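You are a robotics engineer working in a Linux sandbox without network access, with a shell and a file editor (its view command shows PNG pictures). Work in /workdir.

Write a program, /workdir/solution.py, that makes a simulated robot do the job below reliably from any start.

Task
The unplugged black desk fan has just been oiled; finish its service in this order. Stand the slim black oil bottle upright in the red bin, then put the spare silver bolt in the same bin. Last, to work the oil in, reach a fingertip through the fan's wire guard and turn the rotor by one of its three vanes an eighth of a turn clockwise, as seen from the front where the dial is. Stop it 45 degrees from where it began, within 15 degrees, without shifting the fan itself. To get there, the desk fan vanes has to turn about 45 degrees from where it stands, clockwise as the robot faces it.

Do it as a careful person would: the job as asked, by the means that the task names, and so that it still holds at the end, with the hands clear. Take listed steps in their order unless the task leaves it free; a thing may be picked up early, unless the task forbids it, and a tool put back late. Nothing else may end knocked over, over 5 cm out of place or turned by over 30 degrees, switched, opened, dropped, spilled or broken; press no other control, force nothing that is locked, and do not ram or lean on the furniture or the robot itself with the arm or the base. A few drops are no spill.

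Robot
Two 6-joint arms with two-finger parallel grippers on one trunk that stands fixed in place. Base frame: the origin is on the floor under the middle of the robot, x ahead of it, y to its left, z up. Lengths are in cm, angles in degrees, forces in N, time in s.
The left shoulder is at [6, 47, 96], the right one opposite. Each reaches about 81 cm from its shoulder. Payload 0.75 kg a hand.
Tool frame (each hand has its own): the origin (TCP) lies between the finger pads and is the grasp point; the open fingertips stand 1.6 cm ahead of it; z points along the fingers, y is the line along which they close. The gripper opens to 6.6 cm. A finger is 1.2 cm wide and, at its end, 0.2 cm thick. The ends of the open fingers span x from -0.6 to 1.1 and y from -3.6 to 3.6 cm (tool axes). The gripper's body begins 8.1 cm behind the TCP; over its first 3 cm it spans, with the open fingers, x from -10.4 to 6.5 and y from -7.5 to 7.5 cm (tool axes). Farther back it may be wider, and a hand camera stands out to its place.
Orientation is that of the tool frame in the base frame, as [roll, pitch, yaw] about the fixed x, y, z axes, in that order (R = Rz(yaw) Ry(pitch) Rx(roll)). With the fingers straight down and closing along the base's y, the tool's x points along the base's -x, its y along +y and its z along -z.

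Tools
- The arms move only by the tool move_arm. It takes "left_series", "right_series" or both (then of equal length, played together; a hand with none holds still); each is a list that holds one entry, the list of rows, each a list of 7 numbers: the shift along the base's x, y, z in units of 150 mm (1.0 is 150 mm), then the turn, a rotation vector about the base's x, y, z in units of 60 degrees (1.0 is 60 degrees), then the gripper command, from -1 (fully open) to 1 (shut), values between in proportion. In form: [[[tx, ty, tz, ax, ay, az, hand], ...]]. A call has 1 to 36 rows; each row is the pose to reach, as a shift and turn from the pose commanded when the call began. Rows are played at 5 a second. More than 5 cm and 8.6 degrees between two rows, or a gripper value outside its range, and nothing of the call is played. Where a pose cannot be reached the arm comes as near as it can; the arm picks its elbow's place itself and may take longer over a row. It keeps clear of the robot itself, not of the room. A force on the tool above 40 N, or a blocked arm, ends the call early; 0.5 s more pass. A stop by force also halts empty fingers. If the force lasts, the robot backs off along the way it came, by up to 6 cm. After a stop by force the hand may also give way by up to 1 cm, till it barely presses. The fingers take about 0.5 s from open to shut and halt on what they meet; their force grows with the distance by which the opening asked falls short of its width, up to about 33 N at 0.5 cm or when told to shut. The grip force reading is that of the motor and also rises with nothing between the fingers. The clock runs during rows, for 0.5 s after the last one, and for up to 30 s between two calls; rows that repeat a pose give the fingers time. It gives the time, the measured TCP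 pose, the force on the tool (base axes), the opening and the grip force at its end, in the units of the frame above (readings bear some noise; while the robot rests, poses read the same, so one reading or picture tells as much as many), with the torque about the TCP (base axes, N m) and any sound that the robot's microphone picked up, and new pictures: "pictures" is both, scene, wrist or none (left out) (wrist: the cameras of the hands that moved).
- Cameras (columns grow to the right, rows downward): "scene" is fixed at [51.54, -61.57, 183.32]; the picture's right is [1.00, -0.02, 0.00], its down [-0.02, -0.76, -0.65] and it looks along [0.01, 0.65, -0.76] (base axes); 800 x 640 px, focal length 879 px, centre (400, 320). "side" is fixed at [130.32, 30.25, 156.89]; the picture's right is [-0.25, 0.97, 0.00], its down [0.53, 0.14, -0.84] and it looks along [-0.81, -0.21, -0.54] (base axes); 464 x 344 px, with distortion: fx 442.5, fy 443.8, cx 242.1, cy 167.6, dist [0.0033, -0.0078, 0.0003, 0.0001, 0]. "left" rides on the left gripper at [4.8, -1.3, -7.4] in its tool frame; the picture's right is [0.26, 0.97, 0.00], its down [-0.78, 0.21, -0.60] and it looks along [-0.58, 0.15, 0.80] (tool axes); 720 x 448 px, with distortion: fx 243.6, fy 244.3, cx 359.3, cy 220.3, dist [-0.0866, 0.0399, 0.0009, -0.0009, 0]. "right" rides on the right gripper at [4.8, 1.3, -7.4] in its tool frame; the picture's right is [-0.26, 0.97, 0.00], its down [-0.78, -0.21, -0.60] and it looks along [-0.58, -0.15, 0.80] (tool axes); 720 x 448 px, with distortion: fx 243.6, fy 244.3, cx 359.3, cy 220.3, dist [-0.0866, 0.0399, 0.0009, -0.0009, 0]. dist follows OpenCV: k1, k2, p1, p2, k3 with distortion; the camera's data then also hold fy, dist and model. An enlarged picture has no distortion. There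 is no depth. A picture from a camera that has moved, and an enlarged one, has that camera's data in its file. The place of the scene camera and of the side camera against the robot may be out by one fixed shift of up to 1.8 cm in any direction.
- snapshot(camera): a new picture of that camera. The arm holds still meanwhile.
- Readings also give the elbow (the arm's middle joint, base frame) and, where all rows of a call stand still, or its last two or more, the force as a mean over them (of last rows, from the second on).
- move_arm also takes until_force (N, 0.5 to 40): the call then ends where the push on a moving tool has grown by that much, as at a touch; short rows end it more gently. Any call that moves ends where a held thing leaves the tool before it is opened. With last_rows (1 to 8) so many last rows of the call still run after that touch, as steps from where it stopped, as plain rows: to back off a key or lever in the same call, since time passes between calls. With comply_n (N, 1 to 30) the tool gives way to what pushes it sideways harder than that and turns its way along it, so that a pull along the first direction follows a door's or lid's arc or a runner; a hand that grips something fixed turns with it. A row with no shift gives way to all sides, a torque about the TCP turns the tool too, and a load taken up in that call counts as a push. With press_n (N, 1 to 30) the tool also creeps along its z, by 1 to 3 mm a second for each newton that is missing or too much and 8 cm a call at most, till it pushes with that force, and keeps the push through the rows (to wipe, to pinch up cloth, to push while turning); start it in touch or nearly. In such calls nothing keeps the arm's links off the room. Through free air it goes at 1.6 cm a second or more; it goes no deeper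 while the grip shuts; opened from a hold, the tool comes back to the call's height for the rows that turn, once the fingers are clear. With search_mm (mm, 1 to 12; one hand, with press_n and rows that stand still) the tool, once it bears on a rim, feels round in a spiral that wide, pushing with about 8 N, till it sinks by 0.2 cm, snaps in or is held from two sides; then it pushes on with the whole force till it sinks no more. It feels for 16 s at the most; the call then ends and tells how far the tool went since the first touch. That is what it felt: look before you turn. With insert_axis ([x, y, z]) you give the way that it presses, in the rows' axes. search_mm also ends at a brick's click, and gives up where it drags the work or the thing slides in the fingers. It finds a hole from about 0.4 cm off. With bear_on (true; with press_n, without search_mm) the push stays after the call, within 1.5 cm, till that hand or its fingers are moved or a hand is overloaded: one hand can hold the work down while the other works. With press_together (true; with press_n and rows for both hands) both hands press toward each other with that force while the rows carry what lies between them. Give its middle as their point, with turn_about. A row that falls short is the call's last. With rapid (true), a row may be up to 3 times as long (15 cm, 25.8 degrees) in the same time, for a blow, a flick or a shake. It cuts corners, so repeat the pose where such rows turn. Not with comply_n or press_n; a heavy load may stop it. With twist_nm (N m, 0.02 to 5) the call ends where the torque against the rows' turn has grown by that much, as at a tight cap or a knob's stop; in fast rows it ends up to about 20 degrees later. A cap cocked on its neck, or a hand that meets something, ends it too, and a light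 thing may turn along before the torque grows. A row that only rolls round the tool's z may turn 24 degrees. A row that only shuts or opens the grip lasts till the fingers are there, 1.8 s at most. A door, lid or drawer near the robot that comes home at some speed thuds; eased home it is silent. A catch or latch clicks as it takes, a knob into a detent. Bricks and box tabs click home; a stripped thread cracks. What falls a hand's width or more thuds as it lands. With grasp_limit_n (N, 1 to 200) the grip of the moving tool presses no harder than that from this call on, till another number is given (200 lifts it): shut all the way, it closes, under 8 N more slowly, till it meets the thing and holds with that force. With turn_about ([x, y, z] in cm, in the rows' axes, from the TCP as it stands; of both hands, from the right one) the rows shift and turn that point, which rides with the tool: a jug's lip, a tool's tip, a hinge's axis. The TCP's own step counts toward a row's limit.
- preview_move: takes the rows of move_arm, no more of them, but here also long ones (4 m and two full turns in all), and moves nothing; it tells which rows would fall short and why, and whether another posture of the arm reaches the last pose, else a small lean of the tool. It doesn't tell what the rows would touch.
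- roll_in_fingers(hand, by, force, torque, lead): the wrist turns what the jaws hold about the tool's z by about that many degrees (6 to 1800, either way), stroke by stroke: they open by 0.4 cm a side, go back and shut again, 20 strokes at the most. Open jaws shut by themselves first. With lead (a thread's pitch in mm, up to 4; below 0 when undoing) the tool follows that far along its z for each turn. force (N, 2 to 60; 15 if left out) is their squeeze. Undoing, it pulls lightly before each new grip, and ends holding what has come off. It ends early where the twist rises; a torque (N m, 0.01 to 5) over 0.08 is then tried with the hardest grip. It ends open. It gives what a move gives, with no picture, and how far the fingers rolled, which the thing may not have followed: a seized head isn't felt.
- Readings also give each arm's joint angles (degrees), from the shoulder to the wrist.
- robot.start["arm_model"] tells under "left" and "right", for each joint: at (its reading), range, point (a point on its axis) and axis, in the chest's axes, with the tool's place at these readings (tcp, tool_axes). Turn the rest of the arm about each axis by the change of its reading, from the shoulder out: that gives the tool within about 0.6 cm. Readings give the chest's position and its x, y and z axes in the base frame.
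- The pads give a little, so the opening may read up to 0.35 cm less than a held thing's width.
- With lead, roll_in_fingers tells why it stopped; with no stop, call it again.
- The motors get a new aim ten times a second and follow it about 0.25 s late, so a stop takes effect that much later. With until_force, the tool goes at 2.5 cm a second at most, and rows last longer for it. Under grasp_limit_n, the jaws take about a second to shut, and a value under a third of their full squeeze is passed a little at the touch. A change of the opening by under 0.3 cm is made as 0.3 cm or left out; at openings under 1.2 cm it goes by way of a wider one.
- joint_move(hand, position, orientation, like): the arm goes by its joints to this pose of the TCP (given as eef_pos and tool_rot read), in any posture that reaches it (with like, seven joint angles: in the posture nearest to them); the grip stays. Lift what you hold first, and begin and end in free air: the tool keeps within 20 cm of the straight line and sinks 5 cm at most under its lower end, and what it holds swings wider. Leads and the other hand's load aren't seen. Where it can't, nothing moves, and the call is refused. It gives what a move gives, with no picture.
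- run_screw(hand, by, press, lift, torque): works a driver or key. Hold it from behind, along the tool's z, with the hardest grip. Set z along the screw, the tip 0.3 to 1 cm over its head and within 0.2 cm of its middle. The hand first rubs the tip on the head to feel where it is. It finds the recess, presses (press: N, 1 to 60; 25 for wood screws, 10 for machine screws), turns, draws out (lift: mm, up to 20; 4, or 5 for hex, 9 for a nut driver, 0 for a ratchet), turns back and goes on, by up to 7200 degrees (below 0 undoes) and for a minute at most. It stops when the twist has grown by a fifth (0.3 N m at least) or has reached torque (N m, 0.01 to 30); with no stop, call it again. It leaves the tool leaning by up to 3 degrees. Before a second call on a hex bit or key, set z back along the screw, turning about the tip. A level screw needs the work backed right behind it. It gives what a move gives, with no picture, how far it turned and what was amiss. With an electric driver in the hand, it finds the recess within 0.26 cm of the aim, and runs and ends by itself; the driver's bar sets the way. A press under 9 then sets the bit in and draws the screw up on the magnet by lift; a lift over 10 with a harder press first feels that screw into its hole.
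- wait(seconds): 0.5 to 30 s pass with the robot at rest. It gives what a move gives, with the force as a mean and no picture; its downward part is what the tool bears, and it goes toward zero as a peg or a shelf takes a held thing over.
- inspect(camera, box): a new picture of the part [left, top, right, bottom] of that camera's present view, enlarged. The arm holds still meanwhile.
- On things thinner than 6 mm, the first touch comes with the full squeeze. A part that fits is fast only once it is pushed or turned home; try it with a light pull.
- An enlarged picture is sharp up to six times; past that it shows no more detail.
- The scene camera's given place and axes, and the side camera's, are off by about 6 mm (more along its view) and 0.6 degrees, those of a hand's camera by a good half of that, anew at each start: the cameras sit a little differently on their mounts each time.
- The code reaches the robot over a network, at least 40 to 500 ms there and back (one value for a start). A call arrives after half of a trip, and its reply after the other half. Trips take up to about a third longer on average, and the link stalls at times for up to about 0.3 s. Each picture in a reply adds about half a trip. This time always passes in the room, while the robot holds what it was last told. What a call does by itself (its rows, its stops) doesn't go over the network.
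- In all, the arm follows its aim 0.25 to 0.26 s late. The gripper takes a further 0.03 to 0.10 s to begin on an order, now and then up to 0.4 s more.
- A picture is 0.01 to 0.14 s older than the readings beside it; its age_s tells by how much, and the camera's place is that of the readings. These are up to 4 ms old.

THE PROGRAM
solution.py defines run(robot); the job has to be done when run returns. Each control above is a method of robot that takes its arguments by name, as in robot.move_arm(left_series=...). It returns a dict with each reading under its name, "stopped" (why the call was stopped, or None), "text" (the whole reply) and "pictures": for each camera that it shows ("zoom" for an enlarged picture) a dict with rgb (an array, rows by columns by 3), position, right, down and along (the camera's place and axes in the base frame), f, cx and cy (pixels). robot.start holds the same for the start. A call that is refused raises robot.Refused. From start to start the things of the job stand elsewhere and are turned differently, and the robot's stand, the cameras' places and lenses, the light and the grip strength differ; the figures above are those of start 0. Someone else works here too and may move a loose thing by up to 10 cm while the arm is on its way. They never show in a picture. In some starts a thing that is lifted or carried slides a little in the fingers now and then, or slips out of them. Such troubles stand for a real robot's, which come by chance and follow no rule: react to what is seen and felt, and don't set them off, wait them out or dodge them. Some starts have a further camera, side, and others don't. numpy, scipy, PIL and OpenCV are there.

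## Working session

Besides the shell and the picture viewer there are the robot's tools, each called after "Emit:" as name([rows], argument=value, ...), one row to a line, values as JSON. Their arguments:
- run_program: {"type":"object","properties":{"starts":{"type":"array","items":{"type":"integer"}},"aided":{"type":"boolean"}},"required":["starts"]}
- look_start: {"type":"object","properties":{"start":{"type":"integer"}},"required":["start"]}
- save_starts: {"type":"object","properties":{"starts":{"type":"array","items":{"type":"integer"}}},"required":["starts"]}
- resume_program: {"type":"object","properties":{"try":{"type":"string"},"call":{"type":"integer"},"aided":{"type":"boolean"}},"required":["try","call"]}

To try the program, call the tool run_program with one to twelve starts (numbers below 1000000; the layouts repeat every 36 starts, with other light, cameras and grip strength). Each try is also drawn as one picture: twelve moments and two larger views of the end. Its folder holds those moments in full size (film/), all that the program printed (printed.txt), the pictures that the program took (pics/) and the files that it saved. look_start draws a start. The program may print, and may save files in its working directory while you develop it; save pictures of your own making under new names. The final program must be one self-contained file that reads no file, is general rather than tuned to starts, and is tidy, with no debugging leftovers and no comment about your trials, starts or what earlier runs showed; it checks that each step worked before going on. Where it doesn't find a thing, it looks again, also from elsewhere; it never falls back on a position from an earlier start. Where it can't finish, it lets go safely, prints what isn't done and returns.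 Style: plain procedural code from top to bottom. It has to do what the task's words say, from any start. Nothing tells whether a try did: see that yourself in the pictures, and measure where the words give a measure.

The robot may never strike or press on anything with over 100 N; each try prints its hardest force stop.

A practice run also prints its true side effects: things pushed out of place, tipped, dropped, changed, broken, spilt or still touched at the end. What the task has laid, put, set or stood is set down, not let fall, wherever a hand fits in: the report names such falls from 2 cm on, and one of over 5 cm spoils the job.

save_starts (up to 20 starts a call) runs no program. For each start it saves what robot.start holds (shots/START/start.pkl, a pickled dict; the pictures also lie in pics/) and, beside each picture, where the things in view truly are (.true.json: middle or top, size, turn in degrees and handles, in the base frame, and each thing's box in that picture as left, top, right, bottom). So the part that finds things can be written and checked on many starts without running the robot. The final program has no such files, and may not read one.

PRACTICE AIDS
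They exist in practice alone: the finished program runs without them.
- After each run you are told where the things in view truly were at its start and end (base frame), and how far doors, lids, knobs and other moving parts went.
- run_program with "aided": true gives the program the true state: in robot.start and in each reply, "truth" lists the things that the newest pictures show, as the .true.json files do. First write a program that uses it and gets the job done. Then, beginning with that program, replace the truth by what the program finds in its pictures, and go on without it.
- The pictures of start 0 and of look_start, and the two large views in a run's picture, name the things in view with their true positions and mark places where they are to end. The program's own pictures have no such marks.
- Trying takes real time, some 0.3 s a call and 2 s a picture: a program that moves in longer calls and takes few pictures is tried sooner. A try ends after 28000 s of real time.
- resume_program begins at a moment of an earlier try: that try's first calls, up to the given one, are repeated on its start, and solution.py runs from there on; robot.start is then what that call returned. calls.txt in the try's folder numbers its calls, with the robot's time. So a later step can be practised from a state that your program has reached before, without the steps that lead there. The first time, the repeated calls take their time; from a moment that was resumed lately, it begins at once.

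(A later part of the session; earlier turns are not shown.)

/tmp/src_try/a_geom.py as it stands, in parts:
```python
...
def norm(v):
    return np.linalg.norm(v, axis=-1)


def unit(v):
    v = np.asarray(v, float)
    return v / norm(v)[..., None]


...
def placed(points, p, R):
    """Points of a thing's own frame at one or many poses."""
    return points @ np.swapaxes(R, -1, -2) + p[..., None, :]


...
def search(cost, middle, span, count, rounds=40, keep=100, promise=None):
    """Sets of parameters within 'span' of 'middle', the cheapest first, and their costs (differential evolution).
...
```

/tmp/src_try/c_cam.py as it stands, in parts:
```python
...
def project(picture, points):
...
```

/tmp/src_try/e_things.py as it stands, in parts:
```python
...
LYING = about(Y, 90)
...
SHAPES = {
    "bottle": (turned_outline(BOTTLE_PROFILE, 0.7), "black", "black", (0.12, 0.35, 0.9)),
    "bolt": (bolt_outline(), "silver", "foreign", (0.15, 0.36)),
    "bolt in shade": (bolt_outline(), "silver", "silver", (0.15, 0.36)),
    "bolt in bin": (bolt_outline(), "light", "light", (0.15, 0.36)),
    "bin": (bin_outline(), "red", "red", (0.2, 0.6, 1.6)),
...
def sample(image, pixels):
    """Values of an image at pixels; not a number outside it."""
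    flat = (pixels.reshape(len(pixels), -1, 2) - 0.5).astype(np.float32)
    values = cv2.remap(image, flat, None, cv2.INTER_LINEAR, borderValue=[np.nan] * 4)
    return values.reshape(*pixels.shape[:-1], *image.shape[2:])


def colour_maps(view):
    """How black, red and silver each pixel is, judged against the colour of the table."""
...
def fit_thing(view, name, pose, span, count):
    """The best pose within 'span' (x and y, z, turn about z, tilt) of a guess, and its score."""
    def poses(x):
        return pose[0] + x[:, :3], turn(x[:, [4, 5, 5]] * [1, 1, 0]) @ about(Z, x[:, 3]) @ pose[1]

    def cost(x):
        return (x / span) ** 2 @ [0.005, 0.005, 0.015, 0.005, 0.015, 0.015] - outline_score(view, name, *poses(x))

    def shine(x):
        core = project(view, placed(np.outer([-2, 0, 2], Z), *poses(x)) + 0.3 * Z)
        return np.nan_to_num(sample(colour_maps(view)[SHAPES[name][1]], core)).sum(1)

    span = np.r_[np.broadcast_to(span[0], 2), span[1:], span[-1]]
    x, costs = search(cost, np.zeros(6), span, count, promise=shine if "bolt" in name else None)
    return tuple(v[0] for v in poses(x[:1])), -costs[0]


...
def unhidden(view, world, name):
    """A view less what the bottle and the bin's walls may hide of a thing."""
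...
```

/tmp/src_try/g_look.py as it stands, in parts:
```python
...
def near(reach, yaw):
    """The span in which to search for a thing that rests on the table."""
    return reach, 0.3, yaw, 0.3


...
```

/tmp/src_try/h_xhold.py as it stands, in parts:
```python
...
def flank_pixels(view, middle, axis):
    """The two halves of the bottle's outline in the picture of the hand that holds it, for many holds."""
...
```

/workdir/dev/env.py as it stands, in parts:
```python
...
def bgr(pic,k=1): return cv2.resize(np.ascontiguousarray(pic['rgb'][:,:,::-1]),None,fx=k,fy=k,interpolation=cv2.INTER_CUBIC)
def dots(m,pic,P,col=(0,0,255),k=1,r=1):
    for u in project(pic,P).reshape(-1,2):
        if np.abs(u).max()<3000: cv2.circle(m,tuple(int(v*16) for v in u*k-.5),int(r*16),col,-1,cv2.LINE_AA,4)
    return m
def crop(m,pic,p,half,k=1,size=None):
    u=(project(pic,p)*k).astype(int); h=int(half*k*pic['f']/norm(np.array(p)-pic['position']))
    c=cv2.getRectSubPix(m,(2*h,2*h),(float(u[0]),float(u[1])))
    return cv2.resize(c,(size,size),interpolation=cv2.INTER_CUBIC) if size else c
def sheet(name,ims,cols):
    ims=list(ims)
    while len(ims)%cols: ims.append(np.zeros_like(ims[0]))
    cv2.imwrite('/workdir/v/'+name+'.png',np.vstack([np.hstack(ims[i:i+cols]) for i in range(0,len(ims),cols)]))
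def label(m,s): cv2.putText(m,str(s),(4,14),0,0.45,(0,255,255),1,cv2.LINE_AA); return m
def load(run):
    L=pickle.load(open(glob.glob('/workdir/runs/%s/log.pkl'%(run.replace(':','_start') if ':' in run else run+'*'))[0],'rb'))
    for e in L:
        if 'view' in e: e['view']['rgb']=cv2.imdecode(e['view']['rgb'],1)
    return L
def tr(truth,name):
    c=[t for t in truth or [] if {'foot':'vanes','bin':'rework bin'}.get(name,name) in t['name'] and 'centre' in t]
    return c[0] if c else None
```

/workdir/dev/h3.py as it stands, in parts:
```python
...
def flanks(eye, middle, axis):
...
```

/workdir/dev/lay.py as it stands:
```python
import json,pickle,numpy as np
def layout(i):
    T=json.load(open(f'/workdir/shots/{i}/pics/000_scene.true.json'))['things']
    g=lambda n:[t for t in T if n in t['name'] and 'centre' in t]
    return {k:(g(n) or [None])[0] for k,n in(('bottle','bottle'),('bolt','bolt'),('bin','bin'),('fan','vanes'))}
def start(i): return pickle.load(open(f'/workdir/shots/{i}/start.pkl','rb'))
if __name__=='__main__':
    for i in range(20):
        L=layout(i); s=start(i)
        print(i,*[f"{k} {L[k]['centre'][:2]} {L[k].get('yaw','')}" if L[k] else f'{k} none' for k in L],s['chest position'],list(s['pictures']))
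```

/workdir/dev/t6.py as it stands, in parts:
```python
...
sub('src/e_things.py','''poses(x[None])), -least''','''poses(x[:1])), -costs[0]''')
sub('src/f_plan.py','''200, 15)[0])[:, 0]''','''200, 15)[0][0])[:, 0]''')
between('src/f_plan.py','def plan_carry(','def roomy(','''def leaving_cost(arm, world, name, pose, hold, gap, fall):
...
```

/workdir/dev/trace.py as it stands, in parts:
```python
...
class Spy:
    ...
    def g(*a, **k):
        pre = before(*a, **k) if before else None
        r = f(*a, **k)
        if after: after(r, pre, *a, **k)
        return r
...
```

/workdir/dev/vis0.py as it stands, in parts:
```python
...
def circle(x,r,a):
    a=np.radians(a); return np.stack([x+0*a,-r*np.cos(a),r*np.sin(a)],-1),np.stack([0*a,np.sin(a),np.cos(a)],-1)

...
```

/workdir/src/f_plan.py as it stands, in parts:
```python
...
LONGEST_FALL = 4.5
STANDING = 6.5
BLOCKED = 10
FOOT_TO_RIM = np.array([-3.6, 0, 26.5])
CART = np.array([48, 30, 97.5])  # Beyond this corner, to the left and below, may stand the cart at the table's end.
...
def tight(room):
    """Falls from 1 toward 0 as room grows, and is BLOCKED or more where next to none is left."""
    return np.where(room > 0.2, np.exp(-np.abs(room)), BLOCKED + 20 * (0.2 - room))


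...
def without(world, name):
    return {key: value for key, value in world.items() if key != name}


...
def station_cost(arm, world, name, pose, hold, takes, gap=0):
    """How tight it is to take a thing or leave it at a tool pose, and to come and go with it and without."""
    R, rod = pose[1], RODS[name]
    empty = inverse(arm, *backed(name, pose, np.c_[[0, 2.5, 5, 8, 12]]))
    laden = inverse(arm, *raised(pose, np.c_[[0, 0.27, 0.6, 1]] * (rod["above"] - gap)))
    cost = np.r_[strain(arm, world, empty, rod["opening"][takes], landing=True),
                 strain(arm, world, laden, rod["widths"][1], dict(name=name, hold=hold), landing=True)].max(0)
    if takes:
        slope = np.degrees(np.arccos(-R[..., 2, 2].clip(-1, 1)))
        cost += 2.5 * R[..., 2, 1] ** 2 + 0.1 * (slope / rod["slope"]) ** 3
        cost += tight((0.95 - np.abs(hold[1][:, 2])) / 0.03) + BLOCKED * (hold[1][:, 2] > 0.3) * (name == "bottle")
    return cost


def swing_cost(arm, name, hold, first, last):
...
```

Emit:
run_program(starts=[1,4,7,16], aided=true)

```text
start 1: the program ran to its end; ended at 297 s after 44 calls; force stops 0; side effects: sealed contact oil bottle tipped; picture: runs/038_start1/film.png
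truly, at the start (base frame, cm): sealed contact oil bottle middle [50.1, -9.5, 91.5], turned 113.0 degrees; rework bin top [55.3, 12.7, 85.3], turned 121.0 degrees; bolt middle [52.4, -19.7, 85.9], turned 49.0 degrees; rework bin middle [55.3, 12.7, 88.0], turned 121.0 degrees; desk fan vanes middle [69.3, -20.0, 111.5], turned to -0.0 degrees (shut 0.0, open 180.0)
truly, at the end (base frame, cm): sealed contact oil bottle middle [56.8, -14.0, 86.8], turned 56.0 degrees; rework bin top [55.3, 12.7, 85.3], turned 121.0 degrees; bolt middle [52.4, -19.7, 85.9], turned 49.0 degrees; rework bin middle [55.3, 12.7, 88.0], turned 121.0 degrees; desk fan vanes middle [69.3, -20.0, 111.5], turned to -0.0 degrees (shut 0.0, open 180.0); desk fan speed dial middle [66.5, -20.0, 89.7], turned to 0.0 degrees (shut 0.0, open 120.0); desk fan middle [73.5, -20.0, 104.9], turned -90.0 degrees
truly, parts that move: desk fan vanes turns from 0 (shut) to 180 (open) degrees: -0 at the start, -0 to -0 on the way, -0 at the end; desk fan speed dial turns from 0 (shut) to 120 (open) degrees: 0 at the start, 0 to 0 on the way, 0 at the end; insulation tester power switch turns from -7 (shut) to 7 (open) degrees: -7 at the start, -7 to -7 on the way, -7 at the end; programming jig power switch turns from -7 (shut) to 7 (open) degrees: -7 at the start, -7 to -7 on the way, -7 at the end; programming jig flash key slides from 0 (shut) to 3 (open) mm: -0 at the start, -0 to -0 on the way, -0 at the end; programming jig test key slides from 0 (shut) to 3 (open) mm: -0 at the start, -0 to -0 on the way, -0 at the end
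Not done: the bottle into the bin, the bolt into the bin, the rotor's turn; neither arm has room to bring the bottle to the bin.
wall 766 cpu 209 pics 20

start 4: the program ran to its end; ended at 472 s after 105 calls; force stops 0; side effects: sealed contact oil bottle tipped; picture: runs/038_start4/film.png
truly, at the start (base frame, cm): sealed contact oil bottle middle [50.0, -13.6, 91.5], turned 174.0 degrees; rework bin top [60.6, 10.3, 85.3], turned 118.0 degrees; bolt middle [59.1, -12.5, 85.9], turned -87.0 degrees; rework bin middle [60.6, 10.3, 88.0], turned 118.0 degrees; desk fan vanes middle [69.3, -15.0, 111.5], turned to -0.0 degrees (shut 0.0, open 180.0)
truly, at the end (base frame, cm): sealed contact oil bottle middle [48.3, 14.2, 86.7], turned 77.0 degrees; rework bin top [65.2, 5.0, 85.3], turned 120.0 degrees; bolt middle [59.1, -12.5, 85.9], turned -87.0 degrees; rework bin middle [65.2, 5.0, 88.0], turned 120.0 degrees; desk fan vanes middle [69.3, -15.0, 111.5], turned to -0.0 degrees (shut 0.0, open 180.0); desk fan speed dial middle [66.5, -15.0, 89.7], turned to 0.0 degrees (shut 0.0, open 120.0); desk fan middle [73.5, -15.0, 104.9], turned -90.0 degrees
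truly, parts that move: desk fan vanes turns from 0 (shut) to 180 (open) degrees: -0 at the start, -0 to -0 on the way, -0 at the end; desk fan speed dial turns from 0 (shut) to 120 (open) degrees: 0 at the start, 0 to 0 on the way, 0 at the end; insulation tester power switch turns from -7 (shut) to 7 (open) degrees: -7 at the start, -7 to -7 on the way, -7 at the end; programming jig flash key slides from 0 (shut) to 3 (open) mm: -0 at the start, -0 to -0 on the way, -0 at the end; programming jig test key slides from 0 (shut) to 3 (open) mm: -0 at the start, -0 to -0 on the way, -0 at the end; programming jig power switch turns from -7 (shut) to 7 (open) degrees: -7 at the start, -7 to -7 on the way, -7 at the end; programming jig clamp turns from 0 (shut) to 80 (open) degrees: -0 at the start, -0 to -0 on the way, -0 at the end
Not done: the bottle into the bin, the bolt into the bin, the rotor's turn; no camera shows the bottle.
wall 1249 cpu 284 pics 36

start 7: the program ran to its end; ended at 354 s after 52 calls; force stops 0; side effects: sealed contact oil bottle tipped; picture: runs/038_start7/film.png
truly, at the start (base frame, cm): sealed contact oil bottle middle [51.5, -14.6, 91.5], turned -51.0 degrees; rework bin top [55.4, 8.0, 85.3], turned -46.0 degrees; bolt middle [56.4, -25.4, 85.9], turned -31.0 degrees; rework bin middle [55.4, 8.0, 88.0], turned -46.0 degrees; desk fan vanes middle [69.3, -20.0, 111.5], turned to -0.0 degrees (shut 0.0, open 180.0)
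truly, at the end (base frame, cm): sealed contact oil bottle middle [58.4, -17.3, 88.2], turned -88.0 degrees; rework bin top [55.4, 8.0, 85.3], turned -46.0 degrees; bolt middle [56.4, -25.4, 85.9], turned -31.0 degrees; rework bin middle [55.4, 8.0, 88.0], turned -46.0 degrees; desk fan vanes middle [69.3, -20.0, 111.5], turned to -0.0 degrees (shut 0.0, open 180.0); desk fan speed dial middle [66.5, -20.0, 89.7], turned to 0.0 degrees (shut 0.0, open 120.0); desk fan middle [73.5, -20.0, 104.9], turned -90.0 degrees
truly, parts that move: desk fan vanes turns from 0 (shut) to 180 (open) degrees: -0 at the start, -0 to -0 on the way, -0 at the end; desk fan speed dial turns from 0 (shut) to 120 (open) degrees: 0 at the start, 0 to 0 on the way, 0 at the end; insulation tester power switch turns from -7 (shut) to 7 (open) degrees: -7 at the start, -7 to -7 on the way, -7 at the end; programming jig power switch turns from -7 (shut) to 7 (open) degrees: -7 at the start, -7 to -7 on the way, -7 at the end; programming jig flash key slides from 0 (shut) to 3 (open) mm: -0 at the start, -0 to -0 on the way, -0 at the end; programming jig test key slides from 0 (shut) to 3 (open) mm: -0 at the start, -0 to -0 on the way, -0 at the end
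Not done: the bottle into the bin, the bolt into the bin, the rotor's turn; no camera shows the bottle.
wall 835 cpu 197 pics 22

start 16: the program ran to its end; ended at 405 s after 130 calls; force stops 0; side effects: none; picture: runs/038_start16/film.png
truly, at the start (base frame, cm): sealed contact oil bottle middle [50.8, -6.1, 91.5], turned 0.0 degrees; rework bin top [65.1, 16.6, 85.3], turned -29.0 degrees; bolt middle [56.6, -27.2, 85.9], turned -70.0 degrees; rework bin middle [65.1, 16.6, 88.0], turned -29.0 degrees; desk fan vanes middle [69.3, -20.0, 111.5], turned to -0.0 degrees (shut 0.0, open 180.0)
truly, at the end (base frame, cm): sealed contact oil bottle middle [71.7, 20.4, 91.8], turned 39.0 degrees; rework bin top [66.1, 17.3, 85.3], turned -27.0 degrees; bolt middle [56.6, -27.2, 85.9], turned -70.0 degrees; rework bin middle [66.1, 17.3, 88.0], turned -27.0 degrees; desk fan vanes middle [69.3, -20.0, 111.5], turned to -0.0 degrees (shut 0.0, open 180.0); desk fan speed dial middle [66.5, -20.0, 89.7], turned to 0.0 degrees (shut 0.0, open 120.0); desk fan middle [73.5, -20.0, 104.9], turned -90.0 degrees
truly, parts that move: desk fan vanes turns from 0 (shut) to 180 (open) degrees: -0 at the start, -0 to -0 on the way, -0 at the end; desk fan speed dial turns from 0 (shut) to 120 (open) degrees: 0 at the start, 0 to 0 on the way, 0 at the end; insulation tester power switch turns from -7 (shut) to 7 (open) degrees: -7 at the start, -7 to -7 on the way, -7 at the end; programming jig power switch turns from -7 (shut) to 7 (open) degrees: -7 at the start, -7 to -7 on the way, -7 at the end; programming jig flash key slides from 0 (shut) to 3 (open) mm: -0 at the start, -0 to -0 on the way, -0 at the end; programming jig test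 key slides from 0 (shut) to 3 (open) mm: -0 at the start, -0 to -0 on the way, -0 at the end
Not done: the bolt into the bin, the rotor's turn; (harness) bottle done.
wall 1083 cpu 236 pics 39
```

```bash
cd /workdir; for s in 1 4 7 16; do echo "== $s"; sed -n '/KNOCKED/,$p' runs/038_start$s/trace.txt | grep -E "hold |PICK|PUT|touch|STOP|SOUND|watch|plan bottle|find bottle|still|find bin" | cut -c1-170; done
```

```text
== 1
[38 210s]  find bin [55.6 12.2 85. ] d[ 0.3 -0.5  0. ] yaw 121  0.64 0.47 0.70 0.17
[38 210s]  find bottle None   -0.20 -0.08 -0.07 0.06
[42 251s]  find bin [55.5 12.2 85. ] d[ 0.2 -0.5  0. ] yaw 120  0.56 0.49 0.64 0.47 0.70 0.17
[42 251s]  find bottle [71.7 30.6 86.8] d[14.9 44.6 -0. ] yaw -0 LYING 0.17 -0.06 0.02 -0.02 0.10 -0.00
[44 297s]  plan bottle left direct 1.07 grip [  0.7  58.9  22.8 -58.1] rest [61.4 12.3 91.5] gap 0.0 fall 0.0 slope 63
[44 297s]  plan bottle left direct 1.04 grip [  0.7  43.4 -13.5  35.7] rest [61.8 12.2 91.5] gap 0.0 fall 0.0 slope 45
[44 297s]  plan bottle right direct 1.53 grip [  0.5  48.1  29.9 -17.5] rest [52.5  6.9 91.5] gap 0.0 fall 0.0 slope 57
== 4
[40 203s]  find bin [61.2 10.2 85. ] d[ 0.6 -0.1  0. ] yaw 119  0.58 0.56 0.63 0.63
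[40 203s]  find bottle [51.3 -6.1 86.8] d[ 0.5 -0.1 -0. ] yaw 86 LYING 0.26 0.24 0.27 0.17
[40 203s]  plan bottle left direct 3.13 grip [  0.7  40.4 -15.8  82.9] rest [66.8 10.9 91.5] gap 0.0 fall 0.0 slope 51
[40 203s]  plan bottle right direct 3.86 grip [   0.7   20.5  -23.2 -104.5] rest [58.   5.  91.5] gap 0.0 fall 0.0 slope 89
[40 203s]  plan bottle right relay 3.24 grip [ -0.3  18.9 -22.3  25.1] rest [51.7 -1.9 91.5] gap 0.0 fall 0.0 slope 88
[40 203s]  plan bottle left direct 1.04 grip [  0.7  51.1  26.1 -56.3] rest [67.2 10.1 91.5] gap 0.0 fall 0.0 slope 57
[42 239s]  still bottle True [51.  -6.1 86.8] d[ 0.2 -0.1 -0. ] moved [-0.3  0.1  0. ] 0.34
[44 242s]  still bottle True [51.  -6.  86.8] d[ 0.2  0.  -0. ] moved [-0.1  0.1  0. ] 0.29
[48 248s]  hold first w 3.11 ax -39 turn -2.0 along 0.6->0.6 d 1.0 tilt 87 true 90 [48.8 -6.6 86.7] d[ 0.1 -0.2 -0.1]
[50 251s]  hold later w 3.09 ax -41 turn -3.5 along 0.6->0.5 d 0.4 tilt 84 true 90 [49.6 -5.8 89.2] d[ 0.  -0.2  0.3]
[50 251s] PICK bottle left   (array([-0.7,  0. , -0. ]), 'ax -41') w 3.09
[50 251s]  plan bottle left direct 2.09 grip [   0.1    9.3   -4.9 -116.1] rest [65.7 13.3 91.5] gap 0.0 fall 0.0 slope 49
[54 268s]  hold later w 3.17 ax -41 turn -21.7 along 0.6->2.9 d 2.7 tilt 21 true 44 [66.7 13.  98.7] d[ 0.9 -0.  -2.3]
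[54 268s]  plan bottle left direct 2.74 grip [  0.2  27.6 -15.5 -37.4] rest [54.7 10.1 91.5] gap 0.0 fall 0.0 slope 27
[58 284s]  hold later w 3.07 ax -63 turn -1.8 along 2.9->3.9 d 1.1 tilt 2 true 22 [ 55.1  10.1 100.5] d[ 0.6 -0.2 -3.2]
[61 286s]  watch [ 54.7  10.3 104.2] d[0.2 0.1 0.4] tilt 22 w 3.07
[61 286s]  find bin [66.  5. 85.] d[0.8 0.  0. ] yaw 121  0.52 0.47 0.56
[61 286s]  find bin [66.  5. 85.] d[0.8 0.  0. ] yaw 121  0.52 0.47 0.56
[61 286s]  find bottle None   0.09 -0.14 -0.12
[61 286s]  plan bottle left direct 165.06 grip [  0.5  53.1   1.7 128.6] rest [58.3  5.3 91.5] gap 0.0 fall 0.0 slope 27
[61 286s]  plan bottle left direct 165.06 grip [  0.5  53.1   1.7 128.6] rest [58.3  5.3 91.5] gap 0.0 fall 0.0 slope 27
[61 286s]  plan bottle left direct 165.06 grip [  0.5  53.1   1.7 128.6] rest [58.3  5.3 91.5] gap 0.0 fall 0.0 slope 27
[61 286s]  plan bottle left direct 165.06 grip [  0.5  53.1   1.7 128.6] rest [58.3  5.3 91.5] gap 0.0 fall 0.0 slope 27
[61 286s]  plan bottle left relay 0.27 grip [  -0.2   65.7   38.  -171.7] rest [54.1 15.  91.5] gap 0.0 fall 0.0 slope 27
[66 325s]  hold later w 2.69 ax -63 turn -2.6 along 2.9->3.6 d 0.9 tilt 3 true 25 [54.7 15.  95. ] d[ 1.4 -0.2 -2.7]
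[86 342s]  touch -1.94 off [ 0.1 -0.1 -1.9] tips z 91.08 [-3.6, 2.5, -1.3] w 2.69
[89 348s] PUT bottle [54.2 14.8 89.6] w 5.19
[95 360s]  find bin [65.8  4.7 85. ] d[ 0.6 -0.3  0. ] yaw 121  0.57 0.52 0.44 0.61
[95 360s]  find bottle None   -0.04 0.08 -0.05 -0.05
[99 390s]  find bin [65.5  4.8 85. ] d[ 0.3 -0.2  0. ] yaw 121  0.70 0.53 0.57 0.52 0.44 0.61
[99 390s]  find bottle None   0.03 -0.08 -0.07 -0.09 -0.07 -0.10
[103 429s]  find bin [65.6  5.  85. ] d[0.4 0.  0. ] yaw 122  0.44 -0.27 0.70 0.53 0.57 0.52 0.44 0.62
[103 429s]  find bottle None   -0.10 -0.00 0.03 -0.08 -0.07 -0.09 -0.07 -0.10
== 7
[42 234s]  find bin [55.7  7.6 85. ] d[ 0.3 -0.4  0. ] yaw -47  0.71 0.62 0.61 0.63
[42 234s]  find bottle None   0.12 -0.00 0.00 -0.32
[46 267s]  find bin [55.6  7.7 85. ] d[ 0.2 -0.3  0. ] yaw -46  0.58 0.46 0.71 0.62 0.61 0.63
[46 267s]  find bottle None   0.04 -0.13 0.01 -0.04 -0.02 -0.08
[50 310s]  find bin [55.9  7.8 85. ] d[ 0.5 -0.2  0. ] yaw -47  0.64 -0.00 0.58 0.46 0.71 0.62 0.61 0.63
[50 310s]  find bottle None   -0.01 0.02 0.04 -0.00 -0.08 -0.05 0.07 0.01
== 16
[38 201s]  find bin [65.2 17.3 85. ] d[0.1 0.7 0. ] yaw -28  0.62 0.44 0.48 0.60
[38 201s]  find bottle [57.7 -9.9 86.8] d[ 0.1  0.4 -0. ] yaw -31 LYING 0.13 0.13 0.23 0.17
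[38 201s]  plan bottle right relay 2.79 grip [  -0.3   22.3   11.6 -101. ] rest [52.2 -0.3 91.5] gap 0.0 fall 0.0 slope 88
[38 201s]  plan bottle left direct 0.99 grip [  0.7  48.4  27.2 -42.8] rest [70.4 20.6 91.5] gap 0.0 fall 0.0 slope 56
[40 237s]  still bottle True [57.8 -9.6 86.8] d[ 0.2  0.7 -0. ] moved [0.1 0.3 0. ] 0.22
[42 240s]  still bottle True [57.7 -9.6 86.8] d[ 0.1  0.7 -0. ] moved [-0.1  0.   0. ] 0.25
[46 246s]  hold first w 3.29 ax -2 turn 1.2 along -0.1->-0.0 d 0.2 tilt 91 true 90 [58.  -9.  86.5] d[ 0.1  0.7 -0.3]
[48 249s]  hold later w 3.29 ax -1 turn -1.0 along -0.0->0.1 d 0.1 tilt 90 true 90 [57.8 -9.  87.9] d[-0.   0.8 -0.3]
[48 249s] PICK bottle right >  (array([0.3, 0. , 1. ]), 'ax -1') w 3.29
[48 249s]  plan bottle right relay 1.44 grip [ 0.5 31.1 15.3 33.8] rest [52.4  0.4 91.5] gap 0.0 fall 0.0 slope 89
[52 267s]  hold later w 3.29 ax -1 turn -1.9 along -0.0->0.3 d 0.3 tilt 0 true 2 [51.9  0.6 94.5] d[ 0.3  0.7 -0.3]
[65 278s]  touch -0.06 off [-0.   0.3 -0.1] tips z 91.03 [2.8, 2.9, -2.4] w 3.29
[68 283s] PUT bottle [52.4  0.6 91.5] w 5.2
[75 297s]  find bin [65.2 17.3 85. ] d[0.1 0.7 0. ] yaw -28  0.62 0.44 0.48 0.60
[75 297s]  find bottle [52.3  0.5 91.5] d[0.  0.5 0. ] yaw -150  0.37 0.36 0.43 0.39
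[75 297s]  plan bottle left direct 1.07 grip [  0.7  47.   26.8 -81.4] rest [70.5 20.6 91.5] gap 0.0 fall 0.0 slope 54
[75 297s]  plan bottle right relay 0.55 grip [ -0.3  47.  -22.7 -46.4] rest [54.1  0.4 91.5] gap 0.0 fall 0.0 slope 52
[75 297s]  plan bottle left direct 1.09 grip [ 0.7 49.5 25.5 27. ] rest [70.4 20.6 91.5] gap 0.0 fall 0.0 slope 56
[77 334s]  still bottle True [52.3  0.5 91.5] d[0.  0.5 0. ] moved [-0.  0.  0.] 0.49
[79 337s]  still bottle True [52.2  0.5 91.5] d[-0.1  0.5  0. ] moved [-0.2  0.   0. ] 0.43
[83 343s]  hold first w 3.31 ax -144 turn 1.3 along 0.6->0.6 d 0.0 tilt 2 true 1 [52.3  0.6 91.6] d[-0.1  0.6  0.1]
[85 346s]  hold later w 3.31 ax -143 turn -2.3 along 0.6->0.3 d 0.4 tilt 2 true 0 [52.6  0.7 94.1] d[0.1 0.5 0.3]
[85 346s] PICK bottle left   (array([0.7, 0. , 0.6]), 'ax -143') w 3.31
[85 346s]  plan bottle left direct 0.85 grip [  0.7 -20.    9.8 122.2] rest [70.6 20.6 91.5] gap 0.0 fall 0.0 slope 53
[89 361s]  hold later w 3.31 ax -143 turn -2.6 along 0.6->0.4 d 0.3 tilt 3 true 1 [ 70.6  20.8 101.5] d[-0.2  0.8  0.2]
[92 362s]  watch [ 70.5  20.8 101.3] d[-0.3  0.8 -0.1] tilt 1 w 3.31
[92 362s]  find bin [65.5 17.4 85. ] d[0.4 0.8 0. ] yaw -29  0.46 0.48 0.48
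[121 388s]  touch -0.11 off [0.4 0.1 0. ] tips z 91.13 [-6.7, 3.3, -2.7] w 3.31
[124 393s] PUT bottle [71.  20.8 91.8] w 5.22
[130 404s]  find bin [66.3 18.1 85. ] d[0.2 0.8 0. ] yaw -26  0.56 0.38 0.39 0.53
[130 404s]  find bottle [72.6 21.4 91.5] d[ 0.9  1.  -0.3] yaw -2  0.09 0.08 0.13 0.19
```

```bash
cd /workdir/dev && cat > h12.py <<'EOF'
from env import *
S=[]
for s in (4,16):
    for e in load('038:%d'%s):
        if e['tag']=='hold': e['s']=s; S.append({k:e[k] for k in('s','view','hold','fit','first','w','truth','arms','hand','call')})
pickle.dump(S,open('/tmp/laden3.pkl','wb')); ims=[]
for e in S[:8]:
    m=bgr(e['view']); g=e['fit']
    for u in flank_pixels(e['view'],g[0][None],g[1][None]).reshape(-1,2): cv2.circle(m,tuple(int(v) for v in u),2,(0,255,255),-1)
    ims.append(label(cv2.resize(m[:,136:584],(350,350)),'%d %d %s'%(e['s'],e['call'],e['first'])))
sheet('h2',ims,4)
EOF
python3 h12.py
```

```text
(no output)
```

View /workdir/v/h2.png

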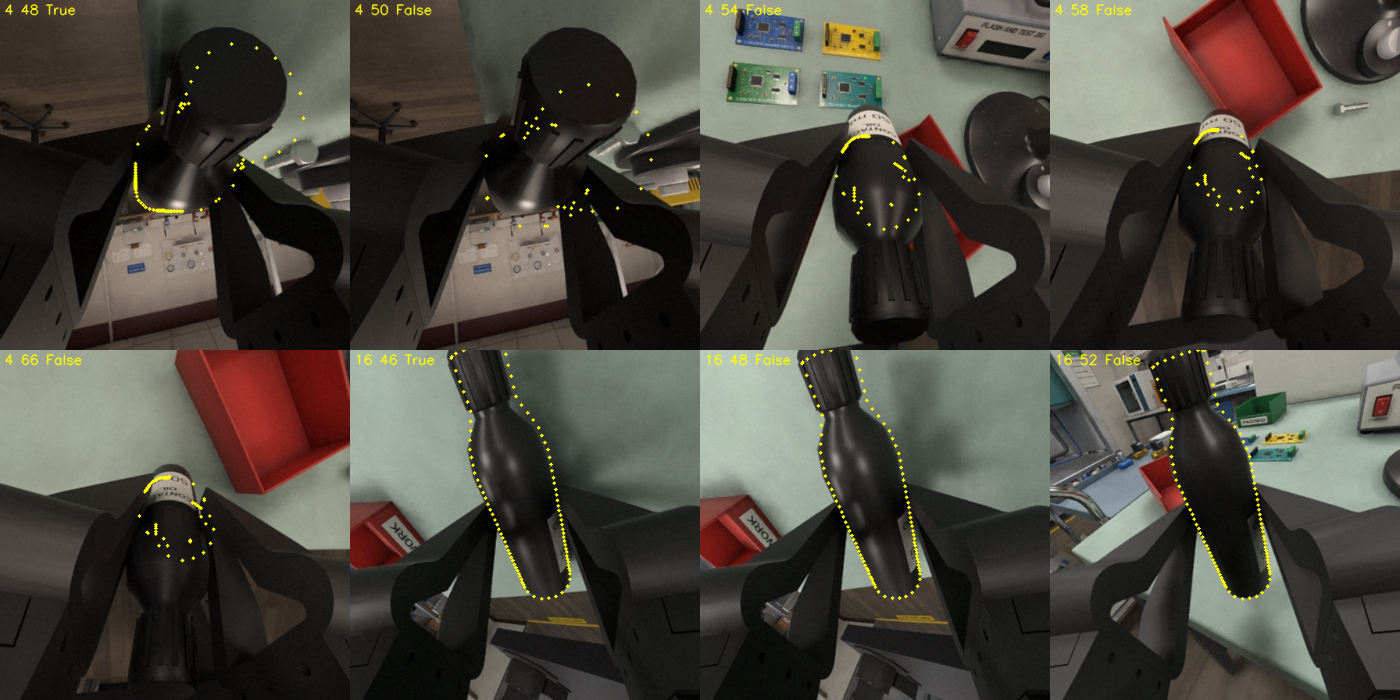

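```bash
cd /workdir && python3 - <<'EOF'
p='src/f_plan.py'; s=open(p).read()
old='''        cost += tight((0.95 - np.abs(hold[1][:, 2])) / 0.03) + BLOCKED * (hold[1][:, 2] > 0.3) * (name == "bottle")
'''
new='''        cost += tight((0.95 - np.abs(hold[1][:, 2])) / 0.03)
    if takes and name == "bottle":  # The hand comes from the cap's side, and its camera sees the bottle's flanks.
        cost += BLOCKED * (hold[1][:, 2] > 0.3) + tight((0.75 - hold[1] @ TOWARD_CAMERA) / 0.04)
'''
assert old in s
s=s.replace(old,new).replace('''STANDING = 6.5
''','''STANDING = 6.5
TOWARD_CAMERA = unit((4.5, 0, -7.6))
''')
open(p,'w').write(s)
EOF
cd dev && cat > h13.py <<'EOF'
from env import *
ims=[]
for s,c in ((1,(56.8,-14,86.8)),(7,(58.4,-17.3,86.8)),(4,(48.3,14.2,86.8))):
    L=[e for e in load('038:%d'%s) if e['tag']=='survey']; L=L[-6:] if s!=4 else L[-8:-2]
    for e in L:
        W=without(e['world'],'bottle'); v=e['view']
        pose,sc=fit_thing(unhidden(v,W,'bottle'),'bottle',(np.array(c),LYING),near(2.5,180),3000)
        m=bgr(v); dots(m,v,pose[0]+np.outer(np.linspace(-6.5,6.5,9),pose[1][:,2]),r=1.5)
        ims.append(label(crop(m,v,c,13,size=240),'%d %s %.2f'%(s,v.get('name',e.get('hand')),sc)))
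sheet('h2',ims,6)
EOF
python3 h13.py
```

```text
(no output)
```

View /workdir/v/h2.png

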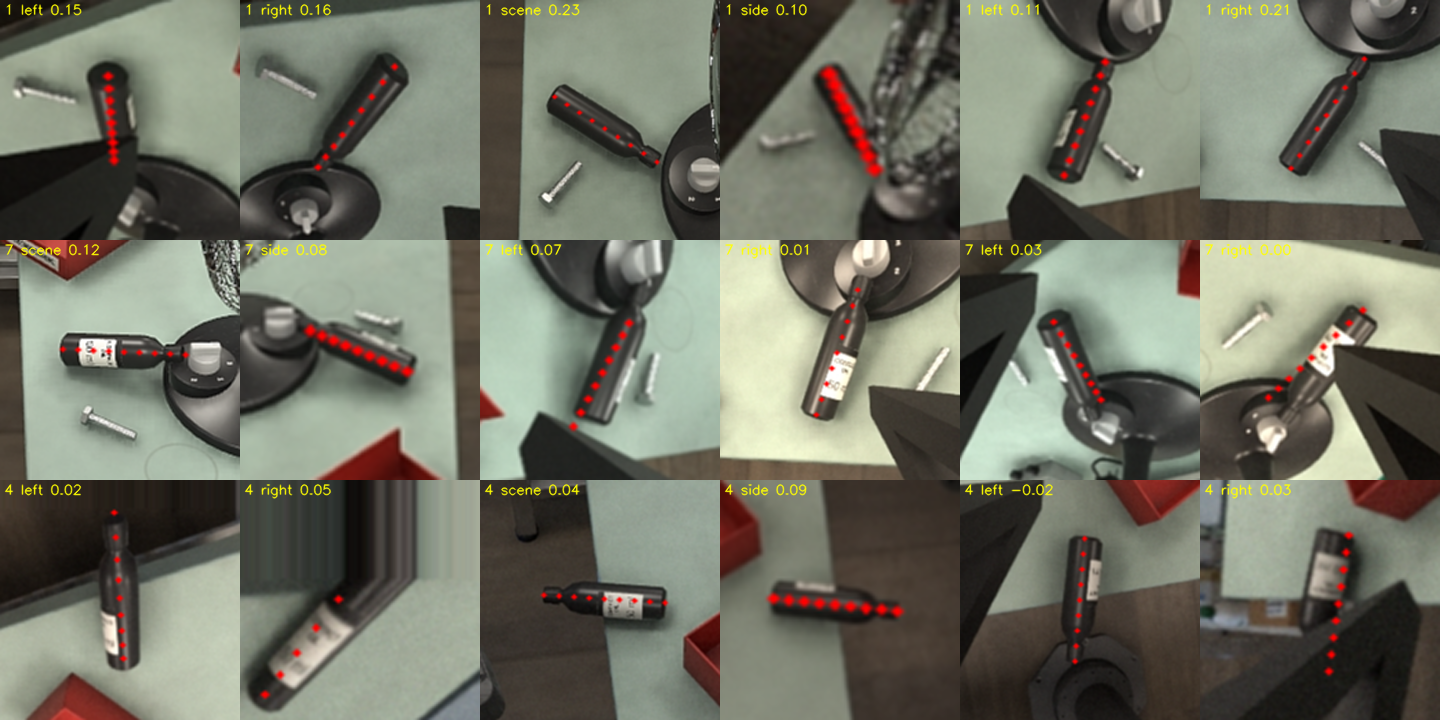

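```bash
cd /workdir && rm -rf /tmp/src_try && cp -r src /tmp/src_try && python3 - <<'EOF'
p='/tmp/src_try/e_things.py'; s=open(p).read()
old=s[s.index('    def shine(x):'):s.index('    return tuple(v[0] for v in poses(x[:1]))')]
new='''    def colour(x, points):
        return np.nan_to_num(sample(colour_maps(view)[SHAPES[name][1]], project(view, placed(points, *poses(x)))))

    def shine(x):
        return colour(x, np.outer([-2, 0, 2], Z) - 0.3 * X).sum(1)

    def slimness(x):
        core = np.outer([-5.5, -3, 0, 2, 4.5], Z)
        return (colour(x, core) - np.maximum(colour(x, core + 3 * Y), colour(x, core - 3 * Y))).sum(1)

    span = np.r_[np.broadcast_to(span[0], 2), span[1:], span[-1]]
    promise = shine if "bolt" in name else slimness if name == "bottle" and span[3] > 90 else None
    x, costs = search(cost, np.zeros(6), span, count, promise=promise)
'''
open(p,'w').write(s.replace(old,new))
EOF
cd dev && cat > h14.py <<'EOF'
from env import *
print(LYING@X)
for run in ('038:1','038:4','038:16','038:7','027:158'):
    try: L=[e for e in load(run) if e['tag']=='survey']
    except Exception as x: print(run,x); continue
    o=[]; t0=time.time(); n=0
    for e in L:
        T=tr(e['truth'],'bottle')
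        if not T or T['centre'][2]>89 or T['centre'][2]<80 or n>7: continue
        W=without(e['world'],'bottle'); v=e['view']; n+=1
        pose,sc=fit_thing(unhidden(v,W,'bottle'),'bottle',(np.array([62,-5,86.75]),LYING),near((16,38),180),8000)
        o.append('%s%.2f'%('+' if norm(pose[0]-T['centre'])<2.5 else 'x',sc))
    print(run,*o,'%.1fs'%((time.time()-t0)/max(n,1)),flush=True)
EOF
(python3 h14.py > /tmp/a.txt & SRC=/tmp/src_try python3 h14.py > /tmp/b.txt; wait); cat /tmp/a.txt /tmp/b.txt
```

```text
[ 0.  0. -1.]
038:1 x0.12 x0.02 x0.07 x0.04 x0.16 x0.02 0.5s
038:4 +0.14 +0.10 +0.13 +0.08 x0.02 x0.04 x-0.03 x-0.04 0.4s
038:16 x0.14 x0.05 +0.02 +0.16 0.3s
038:7 x0.10 x0.03 x0.04 x0.02 x0.17 x0.02 x0.06 x0.01 0.3s
027:158 x0.08 +0.10 x-0.02 +0.10 0.3s
[ 0.  0. -1.]
038:1 +0.13 +0.15 +0.13 +0.04 x0.17 +0.17 0.6s
038:4 +0.24 +0.14 +0.13 +0.11 x0.02 x0.04 x0.01 +0.04 0.5s
038:16 x0.15 +0.12 +0.17 +0.17 0.5s
038:7 x0.14 x0.05 +0.05 +0.07 x0.19 x0.03 x0.09 x0.01 0.5s
027:158 x0.11 +0.15 x0.02 +0.11 0.5s
```

```bash
cd /workdir && cp /tmp/src_try/e_things.py src/e_things.py && cd dev && export OMP_NUM_THREADS=1 OPENBLAS_NUM_THREADS=1 && (python3 sim.py "list(range(0,15))+[1000,1001,1002,1003]" > /tmp/a.txt & python3 sim.py "list(range(15,30))+[1004,1005,1006,1007]" > /tmp/b.txt; wait); cut -c1-215 /tmp/a.txt /tmp/b.txt
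```

```text
Still running in the background as job /tmp/bash_jobs.1000/9d8ecc8a0a3b (pid 13694).
```

```bash
cd /workdir; ls /tmp/bash_jobs.1000/9d8ecc8a0a3b; cat /tmp/bash_jobs.1000/9d8ecc8a0a3b/rc 2>/dev/null; echo ---; cat /tmp/a.txt | cut -c1-250; echo ---; cat /tmp/b.txt | cut -c1-250; ps aux | grep python | head
```

```text
pid
stderr
stdout
waiter
---
0 [66. 21.] 120 f-15 bott:l 0.9 a0.7 / 0.5 @4,2 | bolt:r> 1.8 a0.6 / 0.8 | bolt:l 1.5 a-1.2 / 1.2 b2.6
1 [55. 13.] 121 f-20 bott:l 1.1 a0.7 / 0.6 @6,0 | bolt:r> 1.7 a-1.0 / 1.2 | bolt:l 1.4 a-1.2 / 0.6 b2.8
2 [61. 18.] 135 f-20 bott:r> 1.4 a-0.3 / 0.4 | bott:l 1.1 a0.7 / 0.7 @6,2 | bolt:r> 1.3 a0.6 / 0.8 | bolt:l 0.9 a0.6 / 0.6 b2.7
3 [57. 13.] 113 f-25 bott:r> 1.4 a-0.3 / 0.5 | bott:l 1.1 a0.7 / 0.7 @5,1 | bolt:r> 1.8 a-0.8 / 1.2 | bolt:l 1.5 a-1.2 / 0.8 b3.3
4 [61. 10.] 118 f-15 bott:r> 1.5 a-0.3 / 0.5 | bott:l 1.2 a0.7 / 0.8 @6,-0 | bolt:r> 2.2 a0.3 / 1.0 | bolt:l 1.3 a-1.1 / 0.8 b3.3
---
15 [63. 15.] 3 f-15 bott:r> 1.3 a-0.3 / 0.4 | bott:l 1.0 a-0.1 / 0.8 @2,-3 | bolt:r> 1.9 a-1.2 / 0.8 | bolt:l 1.8 a-0.5 / 1.4 [carry 54 bottle 1.7] b1.7
16 [65. 17.] 151 f-20 bott:l 1.5 a0.6 / 1.0 @0,-6 | bolt:r> 1.5 a-0.9 / 0.8 | bolt:l 1.2 a-0.5 / 1.2 b3.3
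17 [58. 10.] 96 f-20 bott:r> 1.2 a-0.3 / 0.5 | bott:l 0.9 a0.6 / 0.5 @5,2 | bolt:r> 1.8 a-0.2 / 1.4 | bolt:l 1.8 a0.6 / 0.9 b2.0
18 [59. 24.] 102 f-15 bott:l 0.9 a0.3 / 0.7 @5,-0 | bolt:r> 1.6 a-1.2 / 0.8 | bolt:l 1.0 a0.3 / 0.6 b2.1
19 [55. 14.] 109 f-20 bott:r> 1.5 a-0.3 / 0.5 | bott:l 1.2 a-0.3 / 0.9 @5,2 | bolt:r> 1.8 a-0.0 / 1.1 | bolt:l 1.5 a0.6 / 0.8 b2.7
agent    13847  0.0  0.0   4320  2664 ?        S    19:02   0:00 grep python
```

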